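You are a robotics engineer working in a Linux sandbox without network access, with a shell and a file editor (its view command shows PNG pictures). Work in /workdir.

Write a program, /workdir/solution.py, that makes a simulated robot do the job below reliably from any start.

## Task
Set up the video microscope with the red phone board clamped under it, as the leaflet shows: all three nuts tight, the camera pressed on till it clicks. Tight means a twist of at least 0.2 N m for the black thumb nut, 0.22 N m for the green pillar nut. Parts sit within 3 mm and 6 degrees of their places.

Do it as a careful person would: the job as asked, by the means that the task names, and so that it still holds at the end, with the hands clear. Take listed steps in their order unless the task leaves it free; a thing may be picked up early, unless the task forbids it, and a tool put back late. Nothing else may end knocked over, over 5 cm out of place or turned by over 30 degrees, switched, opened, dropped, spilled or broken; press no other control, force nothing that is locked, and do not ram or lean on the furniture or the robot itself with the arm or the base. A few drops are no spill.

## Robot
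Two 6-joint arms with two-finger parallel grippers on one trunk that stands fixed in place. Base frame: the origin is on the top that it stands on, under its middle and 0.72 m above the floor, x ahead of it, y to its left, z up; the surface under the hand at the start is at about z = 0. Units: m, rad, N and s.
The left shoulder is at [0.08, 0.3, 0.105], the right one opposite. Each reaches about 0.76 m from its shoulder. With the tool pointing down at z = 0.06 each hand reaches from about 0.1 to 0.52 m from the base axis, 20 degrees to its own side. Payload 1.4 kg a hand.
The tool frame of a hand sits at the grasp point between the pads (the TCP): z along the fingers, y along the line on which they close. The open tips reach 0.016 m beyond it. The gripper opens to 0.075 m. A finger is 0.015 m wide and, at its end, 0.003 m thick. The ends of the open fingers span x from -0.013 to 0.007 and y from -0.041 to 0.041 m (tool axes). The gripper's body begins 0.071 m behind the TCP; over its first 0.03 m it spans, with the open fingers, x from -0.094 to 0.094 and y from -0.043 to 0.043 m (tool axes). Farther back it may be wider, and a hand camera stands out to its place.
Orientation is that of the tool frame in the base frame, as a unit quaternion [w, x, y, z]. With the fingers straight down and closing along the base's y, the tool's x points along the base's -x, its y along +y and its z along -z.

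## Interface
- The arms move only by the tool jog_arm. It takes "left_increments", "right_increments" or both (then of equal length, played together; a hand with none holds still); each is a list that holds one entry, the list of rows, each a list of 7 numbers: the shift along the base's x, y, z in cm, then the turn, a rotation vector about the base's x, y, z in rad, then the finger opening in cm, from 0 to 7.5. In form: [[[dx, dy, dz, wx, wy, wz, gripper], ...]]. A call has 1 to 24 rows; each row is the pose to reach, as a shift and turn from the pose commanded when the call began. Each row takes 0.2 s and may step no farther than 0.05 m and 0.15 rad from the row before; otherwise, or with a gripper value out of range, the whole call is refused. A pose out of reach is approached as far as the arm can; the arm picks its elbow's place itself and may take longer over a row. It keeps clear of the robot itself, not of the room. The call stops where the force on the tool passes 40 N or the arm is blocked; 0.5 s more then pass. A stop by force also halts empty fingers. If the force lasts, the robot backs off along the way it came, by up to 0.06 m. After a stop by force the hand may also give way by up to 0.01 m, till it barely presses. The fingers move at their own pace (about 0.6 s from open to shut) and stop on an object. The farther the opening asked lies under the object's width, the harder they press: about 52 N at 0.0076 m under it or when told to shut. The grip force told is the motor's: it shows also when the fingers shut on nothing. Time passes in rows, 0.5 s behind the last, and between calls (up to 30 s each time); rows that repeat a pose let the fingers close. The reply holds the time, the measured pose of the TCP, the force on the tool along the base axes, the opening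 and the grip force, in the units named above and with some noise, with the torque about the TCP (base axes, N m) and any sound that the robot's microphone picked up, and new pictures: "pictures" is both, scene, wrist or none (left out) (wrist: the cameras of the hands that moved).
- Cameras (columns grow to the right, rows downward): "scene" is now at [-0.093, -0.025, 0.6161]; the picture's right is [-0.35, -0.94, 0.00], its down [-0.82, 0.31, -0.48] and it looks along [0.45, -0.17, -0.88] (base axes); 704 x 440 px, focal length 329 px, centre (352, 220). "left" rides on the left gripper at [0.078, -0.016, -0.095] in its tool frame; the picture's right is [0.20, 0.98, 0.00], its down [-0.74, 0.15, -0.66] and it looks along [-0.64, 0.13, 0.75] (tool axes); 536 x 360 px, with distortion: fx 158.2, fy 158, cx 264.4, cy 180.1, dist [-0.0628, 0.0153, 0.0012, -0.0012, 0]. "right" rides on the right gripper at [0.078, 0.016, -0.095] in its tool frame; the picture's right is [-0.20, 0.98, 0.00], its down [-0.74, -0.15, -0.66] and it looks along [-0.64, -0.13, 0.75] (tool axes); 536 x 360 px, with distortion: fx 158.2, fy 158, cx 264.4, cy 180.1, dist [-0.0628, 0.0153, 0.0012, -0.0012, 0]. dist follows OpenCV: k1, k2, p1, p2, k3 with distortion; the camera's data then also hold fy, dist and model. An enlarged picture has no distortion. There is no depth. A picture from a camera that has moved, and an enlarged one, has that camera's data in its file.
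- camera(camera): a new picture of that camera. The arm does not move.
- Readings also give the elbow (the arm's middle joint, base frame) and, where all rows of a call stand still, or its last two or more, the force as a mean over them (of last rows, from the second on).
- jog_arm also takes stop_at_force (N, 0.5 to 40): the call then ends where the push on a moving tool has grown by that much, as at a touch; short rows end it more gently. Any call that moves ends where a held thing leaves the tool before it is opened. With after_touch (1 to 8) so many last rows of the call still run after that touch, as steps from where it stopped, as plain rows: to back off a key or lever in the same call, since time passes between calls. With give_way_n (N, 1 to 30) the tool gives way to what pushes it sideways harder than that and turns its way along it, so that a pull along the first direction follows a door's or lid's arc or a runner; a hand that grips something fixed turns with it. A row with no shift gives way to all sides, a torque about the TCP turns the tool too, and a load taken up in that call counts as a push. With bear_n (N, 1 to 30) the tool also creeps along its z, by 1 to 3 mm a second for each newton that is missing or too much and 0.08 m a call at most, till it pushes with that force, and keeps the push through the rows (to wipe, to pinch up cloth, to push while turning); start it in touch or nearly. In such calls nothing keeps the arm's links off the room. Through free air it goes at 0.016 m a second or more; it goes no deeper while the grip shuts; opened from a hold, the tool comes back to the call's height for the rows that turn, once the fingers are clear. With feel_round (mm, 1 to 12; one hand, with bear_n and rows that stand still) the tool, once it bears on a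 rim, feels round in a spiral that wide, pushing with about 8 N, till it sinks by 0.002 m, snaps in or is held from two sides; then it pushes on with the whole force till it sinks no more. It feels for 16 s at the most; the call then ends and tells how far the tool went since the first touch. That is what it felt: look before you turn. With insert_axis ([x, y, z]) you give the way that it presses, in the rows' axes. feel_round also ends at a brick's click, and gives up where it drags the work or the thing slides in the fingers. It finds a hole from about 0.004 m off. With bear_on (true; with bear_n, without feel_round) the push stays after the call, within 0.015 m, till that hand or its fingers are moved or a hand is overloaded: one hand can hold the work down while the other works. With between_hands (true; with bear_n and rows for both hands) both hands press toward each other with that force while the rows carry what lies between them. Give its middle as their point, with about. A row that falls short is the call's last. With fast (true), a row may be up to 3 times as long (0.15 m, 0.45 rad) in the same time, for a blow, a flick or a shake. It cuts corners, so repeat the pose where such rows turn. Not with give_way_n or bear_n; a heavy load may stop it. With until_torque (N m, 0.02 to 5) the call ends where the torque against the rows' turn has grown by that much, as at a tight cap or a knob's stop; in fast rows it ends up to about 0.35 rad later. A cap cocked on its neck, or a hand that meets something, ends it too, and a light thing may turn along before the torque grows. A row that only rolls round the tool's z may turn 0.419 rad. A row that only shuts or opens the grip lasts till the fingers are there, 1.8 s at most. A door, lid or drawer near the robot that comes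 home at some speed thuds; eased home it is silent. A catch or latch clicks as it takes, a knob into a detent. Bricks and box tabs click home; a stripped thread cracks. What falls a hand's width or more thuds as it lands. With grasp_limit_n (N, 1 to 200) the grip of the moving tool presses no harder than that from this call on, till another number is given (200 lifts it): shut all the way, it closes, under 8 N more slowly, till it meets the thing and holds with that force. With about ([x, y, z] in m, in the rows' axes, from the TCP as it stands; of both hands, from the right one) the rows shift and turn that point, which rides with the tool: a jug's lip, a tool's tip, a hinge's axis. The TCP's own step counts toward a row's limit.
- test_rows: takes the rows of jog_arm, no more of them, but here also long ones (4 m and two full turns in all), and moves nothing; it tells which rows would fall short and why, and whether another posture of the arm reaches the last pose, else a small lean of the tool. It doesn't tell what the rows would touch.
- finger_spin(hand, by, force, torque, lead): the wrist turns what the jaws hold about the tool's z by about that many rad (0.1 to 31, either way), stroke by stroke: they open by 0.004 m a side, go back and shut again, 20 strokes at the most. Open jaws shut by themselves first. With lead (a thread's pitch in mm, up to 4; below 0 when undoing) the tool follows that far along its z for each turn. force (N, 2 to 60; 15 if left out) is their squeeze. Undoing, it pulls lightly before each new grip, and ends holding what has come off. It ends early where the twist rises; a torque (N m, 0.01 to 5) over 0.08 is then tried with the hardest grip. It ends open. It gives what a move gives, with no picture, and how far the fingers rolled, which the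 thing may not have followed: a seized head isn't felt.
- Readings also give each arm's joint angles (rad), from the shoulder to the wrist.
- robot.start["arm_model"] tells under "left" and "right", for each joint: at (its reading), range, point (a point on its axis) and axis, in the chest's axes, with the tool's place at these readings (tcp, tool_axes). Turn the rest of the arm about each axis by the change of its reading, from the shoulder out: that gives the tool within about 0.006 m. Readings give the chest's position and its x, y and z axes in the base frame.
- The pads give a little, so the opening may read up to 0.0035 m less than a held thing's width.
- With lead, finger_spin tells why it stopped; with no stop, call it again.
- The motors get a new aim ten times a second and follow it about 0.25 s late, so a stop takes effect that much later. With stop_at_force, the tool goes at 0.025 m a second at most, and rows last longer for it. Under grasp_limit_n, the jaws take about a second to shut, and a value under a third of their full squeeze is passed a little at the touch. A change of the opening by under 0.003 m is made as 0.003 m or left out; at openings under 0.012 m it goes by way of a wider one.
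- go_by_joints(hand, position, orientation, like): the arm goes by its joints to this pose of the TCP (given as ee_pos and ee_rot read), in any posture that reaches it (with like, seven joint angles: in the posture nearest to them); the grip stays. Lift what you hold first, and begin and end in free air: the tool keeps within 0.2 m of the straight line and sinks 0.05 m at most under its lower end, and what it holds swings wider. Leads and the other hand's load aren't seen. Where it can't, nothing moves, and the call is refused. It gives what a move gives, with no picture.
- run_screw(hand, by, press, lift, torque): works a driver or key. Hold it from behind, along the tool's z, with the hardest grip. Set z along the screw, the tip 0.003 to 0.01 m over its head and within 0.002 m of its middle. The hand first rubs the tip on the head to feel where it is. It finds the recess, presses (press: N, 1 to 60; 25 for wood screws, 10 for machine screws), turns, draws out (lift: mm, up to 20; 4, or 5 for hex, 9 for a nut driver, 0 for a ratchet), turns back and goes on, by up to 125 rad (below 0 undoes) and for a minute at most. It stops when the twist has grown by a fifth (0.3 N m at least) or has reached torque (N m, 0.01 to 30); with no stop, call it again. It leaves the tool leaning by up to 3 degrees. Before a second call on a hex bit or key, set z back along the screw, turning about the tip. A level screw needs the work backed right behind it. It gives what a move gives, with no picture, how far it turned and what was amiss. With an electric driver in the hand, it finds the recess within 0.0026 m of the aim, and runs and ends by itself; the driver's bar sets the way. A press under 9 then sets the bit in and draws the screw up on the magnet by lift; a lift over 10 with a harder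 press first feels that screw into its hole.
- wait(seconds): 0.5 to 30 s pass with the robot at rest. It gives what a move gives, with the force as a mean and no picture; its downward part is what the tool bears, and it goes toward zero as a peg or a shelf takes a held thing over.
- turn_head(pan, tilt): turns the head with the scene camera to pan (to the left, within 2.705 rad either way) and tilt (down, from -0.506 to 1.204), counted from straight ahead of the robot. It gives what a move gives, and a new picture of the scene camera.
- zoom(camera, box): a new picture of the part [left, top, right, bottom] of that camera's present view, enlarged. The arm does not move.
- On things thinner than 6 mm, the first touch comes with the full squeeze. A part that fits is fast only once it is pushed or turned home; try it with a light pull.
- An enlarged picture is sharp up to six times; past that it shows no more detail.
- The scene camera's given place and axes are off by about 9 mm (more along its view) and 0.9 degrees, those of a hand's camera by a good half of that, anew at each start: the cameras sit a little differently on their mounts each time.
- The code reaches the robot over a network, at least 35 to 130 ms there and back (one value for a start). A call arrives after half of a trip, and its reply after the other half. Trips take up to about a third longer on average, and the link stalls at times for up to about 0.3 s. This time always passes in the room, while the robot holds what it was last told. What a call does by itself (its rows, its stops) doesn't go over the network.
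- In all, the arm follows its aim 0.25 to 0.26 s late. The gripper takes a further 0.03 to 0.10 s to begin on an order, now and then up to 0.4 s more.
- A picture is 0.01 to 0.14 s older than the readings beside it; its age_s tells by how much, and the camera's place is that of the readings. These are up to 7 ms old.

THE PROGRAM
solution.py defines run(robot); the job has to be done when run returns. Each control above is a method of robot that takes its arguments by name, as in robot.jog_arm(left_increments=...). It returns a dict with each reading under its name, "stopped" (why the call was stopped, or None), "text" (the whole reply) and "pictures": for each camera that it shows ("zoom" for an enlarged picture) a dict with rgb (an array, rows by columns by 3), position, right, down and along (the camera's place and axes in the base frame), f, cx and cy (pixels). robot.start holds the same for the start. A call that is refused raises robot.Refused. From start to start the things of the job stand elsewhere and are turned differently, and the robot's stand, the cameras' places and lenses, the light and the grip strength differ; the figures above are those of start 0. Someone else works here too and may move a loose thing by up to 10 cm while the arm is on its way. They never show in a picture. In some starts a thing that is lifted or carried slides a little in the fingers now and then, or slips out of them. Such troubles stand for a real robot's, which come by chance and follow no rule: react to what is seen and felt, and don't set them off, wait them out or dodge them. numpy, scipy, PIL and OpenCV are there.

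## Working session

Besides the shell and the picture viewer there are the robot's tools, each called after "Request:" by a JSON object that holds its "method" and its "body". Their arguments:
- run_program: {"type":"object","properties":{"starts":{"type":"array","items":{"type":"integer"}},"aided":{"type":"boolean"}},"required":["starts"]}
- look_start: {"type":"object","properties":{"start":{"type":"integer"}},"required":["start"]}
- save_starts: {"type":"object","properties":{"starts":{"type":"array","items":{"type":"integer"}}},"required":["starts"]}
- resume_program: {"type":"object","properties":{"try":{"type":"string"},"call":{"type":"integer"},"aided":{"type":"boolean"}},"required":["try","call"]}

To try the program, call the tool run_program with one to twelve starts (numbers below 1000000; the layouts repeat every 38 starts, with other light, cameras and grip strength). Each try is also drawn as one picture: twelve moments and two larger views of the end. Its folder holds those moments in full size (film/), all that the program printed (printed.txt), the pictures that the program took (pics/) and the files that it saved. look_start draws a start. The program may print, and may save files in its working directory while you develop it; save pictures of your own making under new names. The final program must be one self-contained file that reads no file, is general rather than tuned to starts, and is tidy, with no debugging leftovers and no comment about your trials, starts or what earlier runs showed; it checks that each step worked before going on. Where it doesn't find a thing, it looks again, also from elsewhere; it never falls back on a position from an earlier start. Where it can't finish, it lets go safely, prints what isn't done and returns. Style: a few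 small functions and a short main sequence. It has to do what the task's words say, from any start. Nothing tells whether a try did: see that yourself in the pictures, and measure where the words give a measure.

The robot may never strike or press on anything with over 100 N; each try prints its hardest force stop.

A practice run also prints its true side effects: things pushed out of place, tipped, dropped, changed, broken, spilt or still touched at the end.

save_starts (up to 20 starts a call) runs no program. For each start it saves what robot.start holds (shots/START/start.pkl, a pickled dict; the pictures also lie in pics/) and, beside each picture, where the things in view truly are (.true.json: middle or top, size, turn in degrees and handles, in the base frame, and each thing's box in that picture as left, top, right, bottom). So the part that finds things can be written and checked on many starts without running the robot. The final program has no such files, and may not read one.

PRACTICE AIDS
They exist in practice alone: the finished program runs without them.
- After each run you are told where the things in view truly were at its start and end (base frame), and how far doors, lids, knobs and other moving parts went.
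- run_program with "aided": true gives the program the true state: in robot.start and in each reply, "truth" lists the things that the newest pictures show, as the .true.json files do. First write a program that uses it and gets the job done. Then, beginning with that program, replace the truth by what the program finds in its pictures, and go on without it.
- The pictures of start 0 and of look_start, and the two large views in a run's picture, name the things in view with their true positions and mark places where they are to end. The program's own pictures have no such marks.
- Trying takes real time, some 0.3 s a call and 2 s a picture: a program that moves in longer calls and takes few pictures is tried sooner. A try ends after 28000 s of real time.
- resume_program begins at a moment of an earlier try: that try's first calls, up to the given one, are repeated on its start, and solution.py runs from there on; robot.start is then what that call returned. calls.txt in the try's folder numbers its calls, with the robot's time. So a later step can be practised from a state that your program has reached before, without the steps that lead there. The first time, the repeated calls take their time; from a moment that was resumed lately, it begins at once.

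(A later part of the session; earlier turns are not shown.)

```bash
cd /workdir; cat dev/src/00_base.py dev/src/50_arm.py dev/src/60_bench.py
```

```text
"""Sets up the video microscope as its leaflet shows.

Every part has a small solid model. Its place is found by fitting that model's edges to enlarged pictures, both
where it lies and in the fingers, and it is then steered onto its seat relative to the stand seen in the same view.
Lengths are in mm, angles in rad; poses are 4 x 4 matrices in the base frame.
"""
import math
from contextlib import contextmanager, suppress
from dataclasses import dataclass, replace
from functools import lru_cache
from itertools import islice, product

import cv2
import numpy as np
from scipy import ndimage
from scipy.sparse.csgraph import dijkstra
from scipy.spatial.distance import cdist
from scipy.spatial.transform import Rotation

PI = math.pi
UP = np.array([0.0, 0.0, 1.0])


class Trouble(Exception):
    """A step did not work out."""


class Hopeless(Exception):
    """The job cannot go on."""


# ---------------------------------------------------------------- poses

def rx(a):
    c, s = math.cos(a), math.sin(a)
    return np.array([[1, 0, 0], [0, c, -s], [0, s, c]])


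def ry(a):
    c, s = math.cos(a), math.sin(a)
    return np.array([[c, 0, s], [0, 1, 0], [-s, 0, c]])


def rz(a):
    c, s = math.cos(a), math.sin(a)
    return np.array([[c, -s, 0], [s, c, 0], [0, 0, 1]])


def rot(vector):
    return cv2.Rodrigues(np.array(vector, float))[0]


def rotvec(R):
    return Rotation.from_matrix(R).as_rotvec()


def pose(p=(0, 0, 0), R=None):
    T = np.eye(4)
    T[:3, 3] = p
    if R is not None:
        T[:3, :3] = R
    return T


def inv(T):
    return pose(-T[:3, :3].T @ T[:3, 3], T[:3, :3].T)


def apply(T, points):
    return np.asarray(points) @ T[:3, :3].T + T[:3, 3]


def moved(T, d):
    """T shifted by d[:3] and turned about its own origin by d[3:], both in the axes that T is given in."""
    return pose(T[:3, 3] + d[:3], rot(d[3:]) @ T[:3, :3])


def gap(A, B):
    """The move that takes A to B."""
    return np.r_[B[:3, 3] - A[:3, 3], rotvec(B[:3, :3] @ A[:3, :3].T)]


def lifted(T, height):
    return pose(T[:3, 3] + UP * height, T[:3, :3])


def yaw_of(T):
    return math.atan2(T[1, 0] - T[0, 1], T[0, 0] + T[1, 1])


def levelled(T, like):
    """The pose like, shifted and turned on the level to where T is."""
    return pose((*T[:2, 3], like[2, 3]), rz(yaw_of(T @ inv(like))) @ like[:3, :3])


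def norm(v):
    return float(np.linalg.norm(v))


def unit(v):
    return v / np.maximum(np.linalg.norm(v, axis=-1, keepdims=True), 1e-9)


def dots(a, b):
    return np.einsum('...i,...i->...', a, b)


# ---------------------------------------------------------------- arms and cameras

# How far the joints may be from their readings: for good, in one posture, and after one move.
JOINT_ERROR = np.array([[15, 15, 18, 35, 35, 50], [5.5, 5.5, 7, 8.5, 8.5, 8.5], [1.5, 0.6, 0.6, 1, 1.5, 2]]) / 1000
SWAY = np.diag((2.5 * JOINT_ERROR[1]) ** 2)                            # and now and then, as after a touch
PARKED = np.array([0.0, -0.7, 1.55, 0.6, 0.0, 0.0])
STIFFNESS = np.array([80, 80, 80, 10, 10, 10]) * 1000.0                # of the joints, in N mm per rad
MOST_SAG = np.array([4, 25, 20, 60, 40, 30]) / 1000
SHAKE = 0.011, -0.009, 0.007, -0.005, 0.0035, -0.002, 0, 0
WIDE_OPEN, FULL_SQUEEZE = 75.0, 200


class Stopped(Trouble):
    """A move ended before its last row."""


class Arm:
    """One arm. Its poses and joint angles are true ones, as far as they are known, not those that it reads."""

    def __init__(self, robot, belief, hand):
        self.robot, self.belief, self.hand = robot, belief, hand
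        self.errors, self.slot = np.zeros(18), belief.claim(self, np.diag(JOINT_ERROR.ravel() ** 2))
        self.held, self.held_width, self.clicked, self.foot = None, 0.0, False, pose((60, 300 * SIDE[hand], 0))
        self.other = None
        self.read(robot.start)
        self.aim, self.sag, self.opening = self.reading, np.zeros(6), WIDE_OPEN
        self.camera = Camera(robot, belief, hand, self, spread(4.5, 0.006))

    def read(self, reply):
        j, mirror = reply[self.hand + '_joint angles'], -SIDE[self.hand]
        q = np.array([mirror * j[0], j[1], j[3], j[4], mirror * (j[5] - PI / 2), mirror * j[6]])
        J, miss = jacobian(self.hand, q)[:3], 1000 * np.array(reply[self.hand + '_ee_pos']) - fk(self.hand, q)[:3, 3]
        self.reading = q + J.T @ np.linalg.solve(J @ J.T + np.eye(3) * 200 ** 2, miss)
        self.width = 1000 * reply[self.hand + '_width']
        self.clicked |= any(line.startswith('heard') and ('snap' in line or 'click' in line) for line in reply.get('text', '').split('\n'))

    @property
    def offset(self):
        return self.errors.reshape(3, 6).sum(0)

    @property
    def q(self):
        return self.reading + self.offset

    @property
    def T(self):
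        return fk(self.hand, self.q)

    @property
    def target(self):
        """Where the joints would come to rest if nothing held them back."""
        return self.aim + self.offset - self.sag

    @property
    def aimed(self):
        return fk(self.hand, self.target)

    def nudge(self, change):
        self.errors = self.errors + change

    def slope(self):
        H = np.zeros((6, Belief.SIZE))
        H[:, self.slot] = np.tile(jacobian(self.hand, self.q), 3)
        return H

    def loosen(self, cov):
        self.belief.fade(slice(self.slot.start + 6, self.slot.start + 12), 1.0, cov)

    def leeway(self, q):
        """How far the joints are from their ends."""
        return min((q - self.offset - Q_LOW).min(), (Q_HIGH - q + self.offset).min())

    def nimble(self, q):
        """Whether the arm is well away from its ends, from full stretch, and from having its hand over its own foot."""
        return self.leeway(q) > 0.015 and q[2] > 0.44 and (links(self.hand, q)[3] - links(self.hand, q)[0]) @ rz(q[0])[:, 0] > 25

    def solve(self, T, margin=0.02):
        q = ik(self.hand, T)
        return q if q is not None and self.leeway(q) > margin and q[2] > 0.45 else None

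    def eased(self, T, point):
        """The pose T, leant a little about that point if the wrist does not bend far enough for it."""
        q = ik(self.hand, T)
        excess = 0 if q is None else q[3] - self.offset[3] - Q_HIGH[3] + 0.03
        for lean in np.arange(0.02, 0.17, 0.02) if 0 < excess < 0.3 else ():
            leant = pose(point, rot(-lean * rz(q[0])[:, 1])) @ pose(-point) @ T
            if self.solve(leant, 0.03) is not None:
                return leant
        return T

    def take(self, reply):
        """Takes in the readings after a move."""
        before = self.reading
        self.read(reply)
        kept = np.repeat([1, math.exp(-(norm(self.reading - before) / 0.6) ** 2), 0], 6)
        self.errors *= kept
        self.belief.fade(self.slot, kept, np.diag(JOINT_ERROR.ravel() ** 2 * (1 - kept ** 2)))

    def send(self, path, **options):
        """Runs through these joint angles, one row each."""
        while path:
            aims, begin = [q - self.offset + self.sag for q in path[:24]], fk(self.hand, self.aim)
            lead = joint_steps(self.hand, self.aim, aims[0], 46.0, 0.142)[1:-1]
            aims, path = (lead + aims)[:24], path[24 - len(lead):]
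            rows = [[*map(float, gap(begin, fk(self.hand, q)) * (0.1, 0.1, 0.1, 1, 1, 1)), self.opening / 10] for q in aims]
            try:
                reply = self.robot.jog_arm(**{self.hand + '_increments': [rows]}, **options)
            except self.robot.Refused as refusal:
                raise Trouble(f'a move was refused: {refusal}') from refusal
            self.take(reply)
            self.aim = aims[-1]
            stop = reply['stopped'] or 'out of reach' in reply['text'] and 'a pose was out of reach'
            if stop:
                self.aim = self.reading
                self.take(self.robot.wait(seconds=1.0))
            if self.held and not self.opening and self.width < self.held_width - 5:
                lost, self.held = self.held, None
                lost.lose()
                raise Trouble(f'the {lost.name} slipped out of the fingers')
            if stop:
                raise Stopped(stop)

    def along(self, T, step=25.0, turn=0.1, start=None):
        """Joint angles on the straight line to T."""
        start = self.aimed if start is None else start
        way = gap(start, T)
        count = int(max(norm(way[:3]) / step, norm(way[3:]) / turn)) + 1
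        path = [self.solve(moved(start, way * (k + 1) / count), -0.01) for k in range(count)]
        if any(q is None for q in path):
            raise Trouble('a pose is out of reach')
        return path

    def line(self, T, step=25.0, **options):
        self.send(self.along(T, step), **options)

    def swing(self, *stops):
        """Goes straight in joint angles from each stop to the next, slowing down at each."""
        path = [self.target]
        for stop in stops:
            steps = joint_steps(self.hand, path[-1], stop, 32.0, 0.13)
            path += [(3 * steps[0] + steps[1]) / 4, *steps[1:-1], (steps[-2] + 3 * stop) / 4, stop]
        self.send(path[1:])

    def glide(self, T):
        """Goes to T and ends with a dying shake, which keeps friction from leaving an error and moves the tool as little as can be."""
        path = self.along(T, 12.0)
        J = jacobian(self.hand, path[-1])[:3] * np.array([[1], [1], [2]])
        signs = min(product((1, -1), (1.3,), (1.3, -1.3), *[(1, -1)] * 3), key=lambda s: norm(J @ s))
        self.send(path + [path[-1] + size * np.array(signs) for size in SHAKE])

    def settle(self, T, within):
        """Goes to T through free air, and allows from then on for the sag that shows there. Gives how far off it ends."""
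        for _ in range(3):
            self.glide(T)
            miss = gap(self.T, T)
            if max(norm(miss[:3] / within), norm(miss[3:]) / (0.01 * np.max(within))) < 1:
                break
            self.sag = np.clip(self.sag + 0.8 * (ik(self.hand, T) - self.q), -MOST_SAG, MOST_SAG)
        return norm(miss[:3])

    def pushing(self, T, point, force):
        """The joint angles to aim at, for the tool to stand at T and push that point straight down with that force."""
        q = self.along(T, start=T)[0]
        return q - force * (lever(point - T[:3, 3]) @ jacobian(self.hand, q))[2] / STIFFNESS

    def relax(self):
        """Stops pushing."""
        self.line(self.T, 6.0)

    def grip(self, opening, squeeze=FULL_SQUEEZE):
        self.opening, self.sag = opening, np.zeros(6)
        with suppress(Stopped):
            self.send([self.target] * (3 if squeeze == FULL_SQUEEZE else 8), grasp_limit_n=squeeze)

    def bodies(self, q):
        """The arm at those joint angles, as shapes with their poses; the fingers come first, the foot last."""
        shoulder, elbow, _, _, T = links(self.hand, q)
        return [(fingers(round(self.width), 1.5), T), (PALM, T), (FORE_LINK, pose(elbow, rz(q[0]) @ ry(q[1] + q[2]))),
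                (UPPER_LINK, pose(shoulder, rz(q[0]) @ ry(q[1]))), (FOOT, self.foot)]

    def spine(self, q):
        """Points along the hand's axis at those joint angles."""
        *_, root, T = links(self.hand, q)
        return np.linspace(root, T[:3, 3], 4)

    def balls(self, q, opening):
        """Balls that fill the arm at those joint angles, six for its links first."""
        _, elbow, wrist, _, T = links(self.hand, q)
        hand = hand_balls(round(opening), -16 * SIDE[self.hand])
        return np.r_[np.c_[np.linspace(elbow, wrist, 6), np.linspace(55, 42, 6)], np.c_[apply(T, hand[:, :3]), hand[:, 3]]]


def joint_steps(hand, a, b, step, turn):
    """Joint angles from a to b, close enough that the tool goes and turns no farther than that between two."""
    speeds = [jacobian(hand, a + (b - a) * share) @ (b - a) for share in (0, 0.25, 0.5, 0.75, 1)]
    count = max(max(norm(v[:3]) / step, norm(v[3:]) / turn, np.abs(b - a).max() / 0.2) for v in speeds)
    return list(np.linspace(a, b, int(count) + 2))


class Camera(Frame):
    def __init__(self, robot, belief, name, parent, cov):
        self.robot, self.name, self.lens = robot, name, robot.start['pictures'][name]
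        super().__init__(belief, parent, inv(parent.T) @ told_pose(self.lens), cov)
        self.size = np.array(self.lens['rgb'].shape[1::-1])

    def pixels(self, points):
        """Where the points lie in its whole picture."""
        v = apply(inv(self.T), points)
        v = np.clip(v[:, :2] / np.maximum(v[:, 2:], 1.0), -2, 2)
        k1, k2 = self.lens['dist'][:2] if 'dist' in self.lens else (0, 0)
        r2 = dots(v, v)[:, None]
        return v * (1 + k1 * r2 + k2 * r2 ** 2) * self.lens['f'] + (self.lens['cx'], self.lens['cy'])

    def recall(self, view):
        view.T = self.T

    def face(self, points):
        """Whether any of the points lie in its picture."""
        return (np.abs(self.pixels(points) / self.size - 0.5) < 0.47).all(1).any()

    def enlarge(self, corner, size):
        box = [int(round(v)) for v in (*corner, *(corner + size))]
        return self.robot.zoom(camera=self.name, box=box)['pictures']['zoom']

    def zoom(self, points, margin=8.0):
        """An enlarged picture of the points."""
        pixels = np.clip(self.pixels(points), 0, self.size)
        lo, hi = pixels.min(0), pixels.max(0)
        margin *= self.lens['f'] / norm(np.mean(points, 0) - self.T[:3, 3])
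        size = self.size * np.clip(((hi - lo + 2 * margin) / self.size).max(), 1 / 6, 0.8)
        return View(self.enlarge(np.clip((lo + hi - size) / 2, 0, self.size - size), size), self.T)


class Head(Camera):
    """The scene camera; it rides on the pose that the robot tells for it."""

    def __init__(self, robot, belief):
        self.told = told_pose(robot.start['pictures']['scene'])
        super().__init__(robot, belief, 'scene', Frame(belief, None, self.told, spread(0, 0)), spread(8.0, 0.012))

    def turn(self, pan, tilt=1.0):
        picture = self.robot.turn_head(pan=pan, tilt=tilt)['pictures']['scene']
        self.parent.local = self.told = told_pose(picture)
        self.loosen(spread(0.2, 0.0005))
        return picture

    def mosaic(self, pan, points, times=3):
        """The whole view at that pan, pieced together from enlarged pictures where the points lie."""
        whole = self.turn(pan)
        rgb = cv2.resize(np.ascontiguousarray(whole['rgb']), None, fx=times, fy=times)
        whole = dict(whole, rgb=rgb, **{key: whole[key] * times for key in ('f', 'cx', 'cy')})
        pixels, tile = self.pixels(points), self.size / times
        for cell in np.unique(pixels[((pixels > 0) & (pixels < self.size)).all(1)] // tile, axis=0):
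            part = self.enlarge(np.clip(cell * tile - 2, 0, self.size - tile - 4), tile + 4)
            k, (x, y), (width, height) = whole['f'] / part['f'], (cell * self.size).astype(int), self.size
            M = np.c_[np.eye(2) * k, [whole[c] - 0.5 - k * (part[c] - 0.5) - at for c, at in (('cx', x), ('cy', y))]]
            piece, plain = cv2.warpAffine(part['rgb'], M, (width, height), borderMode=cv2.BORDER_REPLICATE), rgb[y:y + height, x:x + width]
            plain[:] = np.minimum(piece * (plain.mean((0, 1)) / piece.mean((0, 1))), 255)
        return View(whole, self.T)

    def recall(self, view):
        """Takes the head to stand as it did for that view."""
        self.parent.local = view.told
        view.T = self.T

    def face(self, points):
        """Turns to the points, unless they are well in view."""
        self.parent.local, point = self.told, points.mean(0)
        if np.abs(self.pixels(point[None])[0] / self.size - 0.5).max() > 0.33:
            way = point - self.T[:3, 3]
            self.turn(math.atan2(way[1], way[0]), float(np.clip(math.atan2(-way[2], norm(way[:2])), 0.6, 1.15)))
        return True
# ---------------------------------------------------------------- the bench: things, looking and finding a way

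ROUND = 24                                        # the symmetry given to round things
ON_TABLE = spread((25, 25, 0.1), (0.001, 0.001, 0.2))
MODEL_ERROR = spread(0.12, 0.003)
HANDS_APART = 195.0                               # the robot lets their axes come no closer


class Thing(Frame):
    """Something with a shape. It lies at height rest till it is moved, and looks the same after each 1/symmetry turn."""

    def __init__(self, belief, name, shape, symmetry=1, rest=0.0):
        super().__init__(belief, None, pose(), spread(0, 0))
        self.name, self.shape, self.symmetry, self.rest = name, shape, symmetry, rest
        self.found = self.mapped = self.dropped = self.seated = False

    @property
    def middle(self):
        return apply(self.T, self.shape.middle)

    @property
    def corners(self):
        return apply(self.T, self.shape.corners)

    @property
    def upright(self):
        return self.T[2, 2] > 0.7

    def lose(self):
        self.attach(None)
        self.found, self.dropped, self.rest = False, True, 0.0

    def turns(self):
        return [pose(R=rz(2 * PI * k / self.symmetry)) for k in range(self.symmetry)]

    def lies(self):
        """The ways in which it may lie on the table: upright or, if it is round or square and has fallen, on its side."""
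        lies = [pose((0, 0, self.rest)), pose((0, 0, self.shape.hi[0]), ry(PI / 2))]
        return lies if self.dropped and self.symmetry >= 4 and self.shape.hi[2] > 10 else lies[:1]


class Clutter:
    """How far points are from whatever else stands about: all that could lie behind pixels which don't show bare mat."""
    CELL, CORNER, COUNT = 10.0, np.array([-400.0, -1100.0, 0.0]), (140, 220, 72)

    def __init__(self, surveys):
        floor = np.stack(np.meshgrid(*map(np.arange, self.COUNT[:2]), 0, indexing='ij'), -1)[:, :, 0] * self.CELL + self.CORNER
        free, mat = np.zeros((*floor.shape[:2], 30), bool), np.zeros(floor.shape[:2], bool)
        for survey in surveys:
            survey.camera.recall(survey.view)
            bare = cv2.morphologyEx(survey.mat.astype(np.uint8), cv2.MORPH_OPEN, np.ones((7, 7))) > 0
            clear = cv2.morphologyEx((bare | survey.covered).astype(np.uint8), cv2.MORPH_CLOSE, np.ones((5, 5))) > 0
            for level in reversed(range(free.shape[2])):
                pixels = survey.view.project(floor + UP * level * self.CELL)
                inside = survey.view.inside(pixels)
                free[..., level] |= inside & (survey.lookup(clear, pixels) | survey.lookup(survey.robot, pixels) & (floor[..., 0] < 150))
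            mat |= inside & survey.lookup(bare, pixels)
        labels, _ = ndimage.label(ndimage.binary_opening(mat))
        rows = np.argwhere(labels == np.bincount(labels[labels > 0]).argmax())
        table = cv2.fillConvexPoly(np.zeros(mat.shape, np.uint8), cv2.convexHull(np.r_[rows, rows * (0, 1)][:, ::-1].astype(np.int32)), 1)
        height = np.where(free.any(2), np.minimum((free.argmax(2) + 1) // 2, 8), self.COUNT[2])
        height[floor[..., 0] < 20] = 0
        self.set_heights(ndimage.median_filter(np.where(table, height, self.COUNT[2]), 2))

    def set_heights(self, height):
        self.height, self.room = height, np.full(self.COUNT, np.inf, np.float32)
        for level in np.unique(height[height > 0]):
            aside, above = ndimage.distance_transform_edt(height < level), np.maximum(np.arange(self.COUNT[2]) - level + 1, 0)
            self.room = np.minimum(self.room, self.CELL * np.hypot(aside[..., None], above, dtype=np.float32))

    def distance(self, points):
        return ndimage.map_coordinates(self.room, ((points - self.CORNER) / self.CELL).T, order=1, mode='nearest')


class Bench:
    def __init__(self, robot):
        self.robot, self.belief = robot, Belief()
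        self.arms = [Arm(robot, self.belief, hand) for hand in SIDE]
        self.arms[1].other, self.arms[0].other = self.arms
        self.head = Head(robot, self.belief)
        self.plan = None
        self.things, self.surveys, self.clutter, self.chance = [], [], None, np.random.default_rng(0)
        self.jaws, self.stand = Thing(self.belief, 'fingers', None), self.add(Thing(self.belief, 'stand', STAND))

    def add(self, thing):
        self.things.append(thing)
        return thing

    @property
    def parts(self):
        return [thing for thing in self.things if isinstance(thing, Part)]

    def scene(self, *without):
        return [(thing.shape, thing.T) for thing in self.things if thing.found and thing not in without]

    def robot_bodies(self):
        return [body for arm in self.arms for body in arm.bodies(arm.q)] + [MAST]

    def see(self, view, camera, thing, slack=None, least=0.45, others=None):
        """Fits the thing to the view and learns from that; tells whether it is there. slack tells which frames may have slipped, and how far."""
        view.T = camera.T
        if others is None:
            arm = camera.parent
            others = self.scene(thing) + (self.robot_bodies() if camera is self.head else arm.bodies(arm.q)[:1] + arm.other.bodies(arm.other.q))
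        doubt = thing.doubt(camera) + MODEL_ERROR
        fit = locate(view, thing.shape, thing.T, doubt, others)
        if slack:
            known, enough = self.belief.P.copy(), max(0.5 * fit.count, 35 + 0.6 * thing.shape.radius)
            for frame, cov in slack.items():
                frame.loosen(cov)
            if fit.score < 0.85:
                far = locate(view, thing.shape, thing.T, thing.doubt(camera) + MODEL_ERROR, others)
                fit = far if far.score > max(fit.score + 0.15, 0.6) and far.count > enough else fit
            surprise = gap(thing.T, fit.T)
            if fit.score < 0.6 or fit.count <= enough or surprise @ np.linalg.solve(doubt, surprise) < 16:
                self.belief.P = known
        return fit.count >= 12 and fit.score >= least and self.learn(camera, thing, fit)

    def learn(self, camera, thing, fit):
        """Takes in a fit, allowing for a model that is a little off, most of all in the distance that its size tells."""
        carry, sight = lever(fit.T[:3, 3] - fit.middle), np.r_[fit.middle - camera.T[:3, 3], 0, 0, 0] * 0.2 / thing.shape.radius
        soften = np.linalg.inv(np.eye(6) + fit.info @ (carry @ MODEL_ERROR @ carry.T + np.outer(sight, sight)))
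        self.belief.observe(thing.slope(camera), soften @ fit.info, soften @ (fit.pull + fit.info @ gap(thing.T, fit.T)))
        return True

    def look(self, camera, things, slack=None, points=None):
        """Takes one picture of the things and gives those that it shows. The slack goes for the first and the last."""
        points = np.concatenate([thing.corners for thing in things]) if points is None else points
        if not camera.face(points):
            return []
        view = camera.zoom(points, 16.0 if slack else 8.0)
        return [thing for thing in things if self.see(view, camera, thing, slack if thing in (things[0], things[-1]) else None)]

    def clearance(self, arm, path, opening, load=None, without=(), beside=(PARKED,)):
        """The least room round the arm, and round a load (points in the tool frame), at each of these joint angles.

        beside lists the joint angles that the other arm takes meanwhile.
        """
        balls = np.array([arm.balls(q, opening) for q in path])
        if load is not None:
            balls = np.concatenate([balls, [np.c_[apply(fk(arm.hand, q), load), np.zeros(len(load))] for q in path]], 1)
        radius = balls[..., 3] + np.minimum(0.3 * balls[..., 3], 5)
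        room = np.minimum(balls[..., 2] + 6, self.clutter.distance(balls[..., :3].reshape(-1, 3)).reshape(radius.shape) + 6) - radius
        own = [(FOOT_ZONE, arm.foot), (FOOT, arm.foot), MAST]
        others = [(FOOT_ZONE, arm.other.foot), (COLUMN_ZONE, arm.other.foot), *(body for q in beside for body in arm.other.bodies(q))]
        for bodies, extra in ((self.scene(*without), 0), (own, 4), (others, 7)):
            for shape, T in bodies:
                local = apply(inv(T), balls[..., :3])
                near = ((local > shape.lo - radius[..., None] - 40) & (local < shape.hi + radius[..., None] + 40)).all(-1)
                room[near] = np.minimum(room[near], shape.distance(local[near]) - radius[near] - extra)
        for k, q in enumerate(path):
            upper = apply(inv(pose(links(arm.hand, q)[0], rz(q[0]) @ ry(q[1]))), balls[k, 6:, :3])
            room[k, 6:] = np.minimum(room[k, 6:], UPPER_LINK.distance(upper) - radius[k, 6:] - 6)
        apart = cdist(np.concatenate([arm.spine(q) for q in path]), np.concatenate([arm.other.spine(q) for q in beside]))
        return np.minimum(room.min(1), apart.reshape(len(path), -1).min(1) - HANDS_APART).clip(max=40)

    def travel(self, arm, q, opening=None):
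        """Takes the arm to those joint angles, with the other one out of the way. The fingers only move in free air."""
        self.park(arm.other)
        if opening not in (None, arm.opening):
            self.swing(arm, Route(self, arm, arm.target).climb(arm.target)[-1])
            arm.grip(opening)
        self.swing(arm, q)

    def park(self, arm):
        if np.abs(arm.q - PARKED).max() > 0.15:
            self.swing(arm, PARKED)

    def swing(self, arm, q):
        for _ in range(3):
            try:
                return arm.swing(*Route(self, arm, q).find())
            except Stopped as stop:
                print(f'The {arm.hand} arm was held up: {stop}')
        raise Trouble(f'the {arm.hand} arm does not get through')


class Route:
    """The search for a way along which an arm, with what it holds, can swing to a goal."""

    def __init__(self, bench, arm, goal):
        self.bench, self.arm, self.ends = bench, arm, [arm.target, goal]
        self.load = None if arm.held is None else apply(arm.held.local, arm.held.shape.sketch)
        self.chance, self.checked, self.ample = bench.chance, {}, 22
        self.tight = self.room(self.ends) - 2

    def room(self, path):
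        arm = self.arm
        room = self.bench.clearance(arm, path, arm.width if arm.held else max(arm.width, arm.opening), self.load, [arm.held], [arm.other.q])
        return np.where([arm.nimble(q) for q in path], room, np.minimum(room, 0))

    def tips(self, path):
        return np.array([fk(self.arm.hand, q)[:3, 3] for q in path])

    def free(self, path):
        """Where there is room enough; near its ends the way may be as tight as they are."""
        away = np.linalg.norm(self.tips(path)[:, None] - self.tips(self.ends), axis=2)
        return self.room(path) > np.minimum((self.tight + self.ample / 150 * away).min(1), self.ample)

    def climb(self, q):
        """Short steps from q toward ever more room."""
        steps = []
        for _ in range(10):
            J = jacobian(self.arm.hand, q) * np.array([[1], [1], [1], [160], [160], [160]])
            tries = q + (unit(self.chance.normal(size=(40, 6)) + (0, 0, 1, 0, 0, 0)) * 22) @ J @ np.linalg.inv(J.T @ J + 900 * np.eye(6))
            room = self.room(tries)
            q = tries[room.argmax()]
            steps.append(q)
            if room.max() > 34:
                break
        return steps

    def shortest(self, nodes):
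        """The shortest chain of nodes from the first to the second with all its links free, or None."""
        spots = np.c_[np.array(nodes) * (60, 60, 60, 60, 60, 40), self.tips(nodes)]
        cost = np.linalg.norm(spots[:, None] - spots, axis=2) ** 1.05 + 40
        while True:
            for (a, b), free in self.checked.items():
                cost[a, b] = cost[b, a] = cost[a, b] if free else np.inf
            before, chain = dijkstra(cost, indices=1, return_predecessors=True)[1], [0]
            if before[0] < 0 or len(self.checked) > 900:
                return None
            while chain[-1] != 1:
                chain.append(before[chain[-1]])
            for link in zip(chain, chain[1:]):
                if link not in self.checked:
                    self.checked[link] = self.free(joint_steps(self.arm.hand, nodes[link[0]], nodes[link[1]], 12.0, 0.1)).all()
                if not self.checked[link]:
                    break
            else:
                return [nodes[k] for k in chain[1:]]

    def find(self):
        nodes = list(self.ends)
        for attempt, self.ample in enumerate((22, 22, 22, 15, 15, 10, 10)):
            stops, self.checked = [], {link: free for link, free in self.checked.items() if free or attempt not in (3, 5)}
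            for end in self.ends:
                steps = self.climb(end)
                tucked = np.r_[steps[-1][0], -0.45, 1.2, 1.2, 0, steps[-1][5]]
                stops += steps + [steps[-1] + share * (tucked - steps[-1]) - (0, rise, 0, 0, 0, 0) + self.chance.normal(0, 0.1 * attempt, 6)
                                  for share in (0, 0.2, 0.45, 0.9) for rise in (0, 0.15, 0.35) if share or rise]
            nodes += [q for q, free in zip(stops, self.free(stops)) if free]
            way = self.shortest(nodes)
            if way:
                return way
        raise Trouble('there is no clear way for the arm')
```

Request:
{"method": "run_program", "body": {"starts": [5,8,11,14], "aided": true}}

```text
start 5: the program ran to its end; ended at 384 s after 239 calls; force stops 0; side effects: none; picture: runs/042_start5/film.png
truly, at the start (base frame, m): teal board cradle middle [0.151, 0.079, 0.004], turned -55.0 degrees; red phone board middle [0.293, 0.02, 0.01], turned -102.0 degrees; gold board clamp middle [0.339, 0.182, 0.004], turned 18.0 degrees; gold board clamp middle [0.268, 0.16, 0.004], turned 65.0 degrees; long black spacer middle [0.364, -0.037, 0.028], turned -120.0 degrees; short orange spacer middle [-0.014, -0.19, 0.01], turned -55.0 degrees; white ring lamp middle [0.284, -0.355, 0.011], turned -93.0 degrees; grey focus arm middle [0.107, -0.444, 0.02], turned -66.0 degrees; black zoom lens middle [0.239, -0.494, 0.043], turned -62.0 degrees; black monitor bracket middle [0.046, -0.559, 0.012], turned -177.0 degrees; thick silver washer middle [0.386, -0.229, 0.003], turned -61.0 degrees; small white monitor middle [0.419, 0.057, 0.043], turned -51.0 degrees; black thumb nut middle [0.351, -0.174, 0.008], turned -51.0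 degrees; black thumb nut middle [0.003, -0.078, 0.008], turned 157.0 degrees; blue microscope camera middle [0.394, -0.47, 0.02], turned -133.0 degrees; green pillar nut middle [0.28, -0.607, 0.008], turned 27.0 degrees
truly, at the end (base frame, m): teal board cradle middle [0.177, -0.185, 0.02], turned -90.0 degrees; red phone board middle [0.177, -0.186, 0.023], turned -90.0 degrees; gold board clamp middle [0.339, 0.182, 0.004], turned 18.0 degrees; gold board clamp middle [0.268, 0.16, 0.004], turned 65.0 degrees; long black spacer middle [0.364, -0.037, 0.028], turned -120.0 degrees; short orange spacer middle [-0.014, -0.19, 0.01], turned -55.0 degrees; white ring lamp middle [0.284, -0.355, 0.011], turned -93.0 degrees; grey focus arm middle [0.107, -0.444, 0.02], turned -66.0 degrees; black zoom lens middle [0.239, -0.494, 0.043], turned -62.0 degrees; black monitor bracket middle [0.046, -0.559, 0.012], turned -177.0 degrees; thick silver washer middle [0.386, -0.229, 0.003], turned -61.0 degrees; small white monitor middle [0.419, 0.057, 0.043], turned -51.0 degrees; black thumb nut middle [0.351, -0.174, 0.008], turned -51.0 degrees; black thumb nut middle [0.003, -0.078, 0.008], turned 157.0 degrees; blue microscope camera middle [0.394, -0.47, 0.02], turned -133.0 degrees; green pillar nut middle [0.28, -0.607, 0.008], turned 27.0 degrees

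start 8: the program ran to its end; ended at 467 s after 272 calls; force stops 0; side effects: mi board is still touched; picture: runs/042_start8/film.png
truly, at the start (base frame, m): teal board cradle middle [0.435, -0.022, 0.004], turned 82.0 degrees; red phone board middle [0.343, 0.107, 0.01], turned -93.0 degrees; gold board clamp middle [0.611, 0.158, 0.004], turned 170.0 degrees; gold board clamp middle [0.208, 0.109, 0.004], turned -48.0 degrees; long black spacer middle [0.41, 0.082, 0.028], turned 127.0 degrees; short orange spacer middle [0.492, -0.187, 0.01], turned -159.0 degrees; white ring lamp middle [0.363, -0.239, 0.011], turned -87.0 degrees; grey focus arm middle [0.285, -0.318, 0.02], turned -87.0 degrees; black zoom lens middle [0.526, -0.073, 0.043], turned 147.0 degrees; black monitor bracket middle [0.327, -0.43, 0.012], turned -169.0 degrees; thick silver washer middle [0.603, 0.092, 0.003], turned 43.0 degrees; small white monitor middle [0.534, 0.098, 0.043], turned -95.0 degrees; black thumb nut middle [0.14, 0.152, 0.008], turned 176.0 degrees; black thumb nut middle [0.384, 0.23, 0.008], turned 109.0 degrees; blue microscope camera middle [0.412, -0.347, 0.02], turned -76.0 degrees; green pillar nut middle [0.423, -0.146, 0.008], turned 108.0 degrees
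truly, at the end (base frame, m): teal board cradle middle [0.276, -0.086, 0.02], turned 90.0 degrees; red phone board middle [0.278, -0.083, 0.022], turned -92.0 degrees; gold board clamp middle [0.208, 0.109, 0.004], turned -48.0 degrees; long black spacer middle [0.41, 0.082, 0.028], turned 127.0 degrees; short orange spacer middle [0.492, -0.187, 0.01], turned -159.0 degrees; white ring lamp middle [0.363, -0.239, 0.011], turned -87.0 degrees; grey focus arm middle [0.285, -0.318, 0.02], turned -87.0 degrees; black monitor bracket middle [0.327, -0.43, 0.012], turned -169.0 degrees; black thumb nut middle [0.14, 0.152, 0.008], turned 176.0 degrees; black thumb nut middle [0.384, 0.23, 0.008], turned 109.0 degrees; blue microscope camera middle [0.412, -0.347, 0.02], turned -76.0 degrees; green pillar nut middle [0.423, -0.146, 0.008], turned 108.0 degrees; microscope base middle [0.302, -0.086, 0.099], turned -90.0 degrees; phone board rest middle [0.343, 0.107, 0.004], turned -93.0 degrees; white collar middle [0.33, 0.345, 0.005], turned -90.0 degrees; microscope leaflet middle [0.634, -0.335, 0.133], turned -88.0 degrees
TROUBLES: raise RuntimeError('too many troubles')
                            ^^^^^^^^^^^^^^^^^^^^^^^^^^^^^^^^^^^^^^^
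RuntimeError: too many troubles

start 11: the program ran to its end; ended at 766 s after 520 calls; force stops 0; side effects: none; picture: runs/042_start11/film.png
truly, at the start (base frame, m): teal board cradle middle [0.207, 0.214, 0.004], turned 144.0 degrees; red phone board middle [0.324, 0.224, 0.01], turned -106.0 degrees; gold board clamp middle [0.381, 0.349, 0.004], turned -84.0 degrees; gold board clamp middle [0.148, 0.021, 0.004], turned -178.0 degrees; long black spacer middle [0.402, -0.131, 0.028], turned -132.0 degrees; short orange spacer middle [0.279, 0.336, 0.01], turned -103.0 degrees; white ring lamp middle [0.602, 0.09, 0.011], turned 148.0 degrees; grey focus arm middle [0.144, -0.142, 0.02], turned -43.0 degrees; black zoom lens middle [0.462, -0.048, 0.043], turned 102.0 degrees; black monitor bracket middle [0.316, -0.4, 0.012], turned 19.0 degrees; thick silver washer middle [0.168, -0.275, 0.003], turned -156.0 degrees; small white monitor middle [0.499, 0.227, 0.043], turned -99.0 degrees; black thumb nut middle [0.577, 0.28, 0.008], turned -53.0 degrees; black thumb nut middle [0.431, 0.177, 0.008], turned 42.0 degrees; blue microscope camera middle [0.473, 0.043, 0.02], turned -94.0 degrees; green pillar nut middle [0.391, -0.232, 0.008], turned -174.0 degrees
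truly, at the end (base frame, m): teal board cradle middle [0.276, 0.015, 0.02], turned 90.0 degrees; red phone board middle [0.276, 0.015, 0.023], turned -90.0 degrees; gold board clamp middle [0.381, 0.349, 0.004], turned -84.0 degrees; gold board clamp middle [0.148, 0.021, 0.004], turned -178.0 degrees; long black spacer middle [0.402, -0.131, 0.028], turned -132.0 degrees; short orange spacer middle [0.279, 0.336, 0.01], turned -103.0 degrees; white ring lamp middle [0.602, 0.09, 0.011], turned 148.0 degrees; grey focus arm middle [0.144, -0.142, 0.02], turned -43.0 degrees; black zoom lens middle [0.462, -0.048, 0.043], turned 102.0 degrees; black monitor bracket middle [0.316, -0.4, 0.012], turned 19.0 degrees; thick silver washer middle [0.168, -0.275, 0.003], turned -156.0 degrees; small white monitor middle [0.499, 0.227, 0.043], turned -99.0 degrees; black thumb nut middle [0.431, 0.177, 0.008], turned 42.0 degrees; blue microscope camera middle [0.473, 0.043, 0.02], turned -94.0 degrees; green pillar nut middle [0.391, -0.232, 0.008], turned -174.0 degrees

start 14: the program ran to its end; ended at 778 s after 509 calls; force stops 0; side effects: none; picture: runs/042_start14/film.png
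truly, at the start (base frame, m): teal board cradle middle [0.159, 0.075, 0.004], turned 179.0 degrees; red phone board middle [0.379, 0.111, 0.01], turned -95.0 degrees; gold board clamp middle [0.421, 0.225, 0.004], turned 46.0 degrees; gold board clamp middle [0.144, 0.16, 0.004], turned 150.0 degrees; long black spacer middle [0.476, -0.205, 0.028], turned 154.0 degrees; short orange spacer middle [0.538, 0.073, 0.01], turned 109.0 degrees; white ring lamp middle [0.461, -0.094, 0.011], turned -23.0 degrees; grey focus arm middle [0.129, -0.055, 0.02], turned 14.0 degrees; black zoom lens middle [0.307, -0.298, 0.043], turned -103.0 degrees; black monitor bracket middle [0.288, -0.421, 0.012], turned -157.0 degrees; thick silver washer middle [0.098, -0.169, 0.003], turned 66.0 degrees; small white monitor middle [0.449, 0.127, 0.043], turned -92.0 degrees; black thumb nut middle [0.594, 0.036, 0.008], turned -158.0 degrees; black thumb nut middle [0.424, 0.009, 0.008], turned -160.0 degrees; blue microscope camera middle [0.392, -0.275, 0.02], turned 23.0 degrees; green pillar nut middle [0.32, -0.222, 0.008], turned 148.0 degrees
truly, at the end (base frame, m): teal board cradle middle [0.277, -0.085, 0.02], turned -90.0 degrees; red phone board middle [0.276, -0.084, 0.023], turned -90.0 degrees; gold board clamp middle [0.421, 0.225, 0.004], turned 46.0 degrees; gold board clamp middle [0.144, 0.16, 0.004], turned 150.0 degrees; long black spacer middle [0.476, -0.205, 0.028], turned 154.0 degrees; short orange spacer middle [0.538, 0.073, 0.01], turned 109.0 degrees; white ring lamp middle [0.461, -0.094, 0.011], turned -23.0 degrees; grey focus arm middle [0.129, -0.055, 0.02], turned 14.0 degrees; black zoom lens middle [0.307, -0.298, 0.043], turned -103.0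 degrees; black monitor bracket middle [0.288, -0.421, 0.012], turned -157.0 degrees; thick silver washer middle [0.098, -0.169, 0.003], turned 66.0 degrees; small white monitor middle [0.449, 0.127, 0.043], turned -92.0 degrees; black thumb nut middle [0.594, 0.036, 0.008], turned -158.0 degrees; black thumb nut middle [0.424, 0.009, 0.008], turned -160.0 degrees; blue microscope camera middle [0.392, -0.275, 0.02], turned 23.0 degrees; green pillar nut middle [0.32, -0.222, 0.008], turned 148.0 degrees
```

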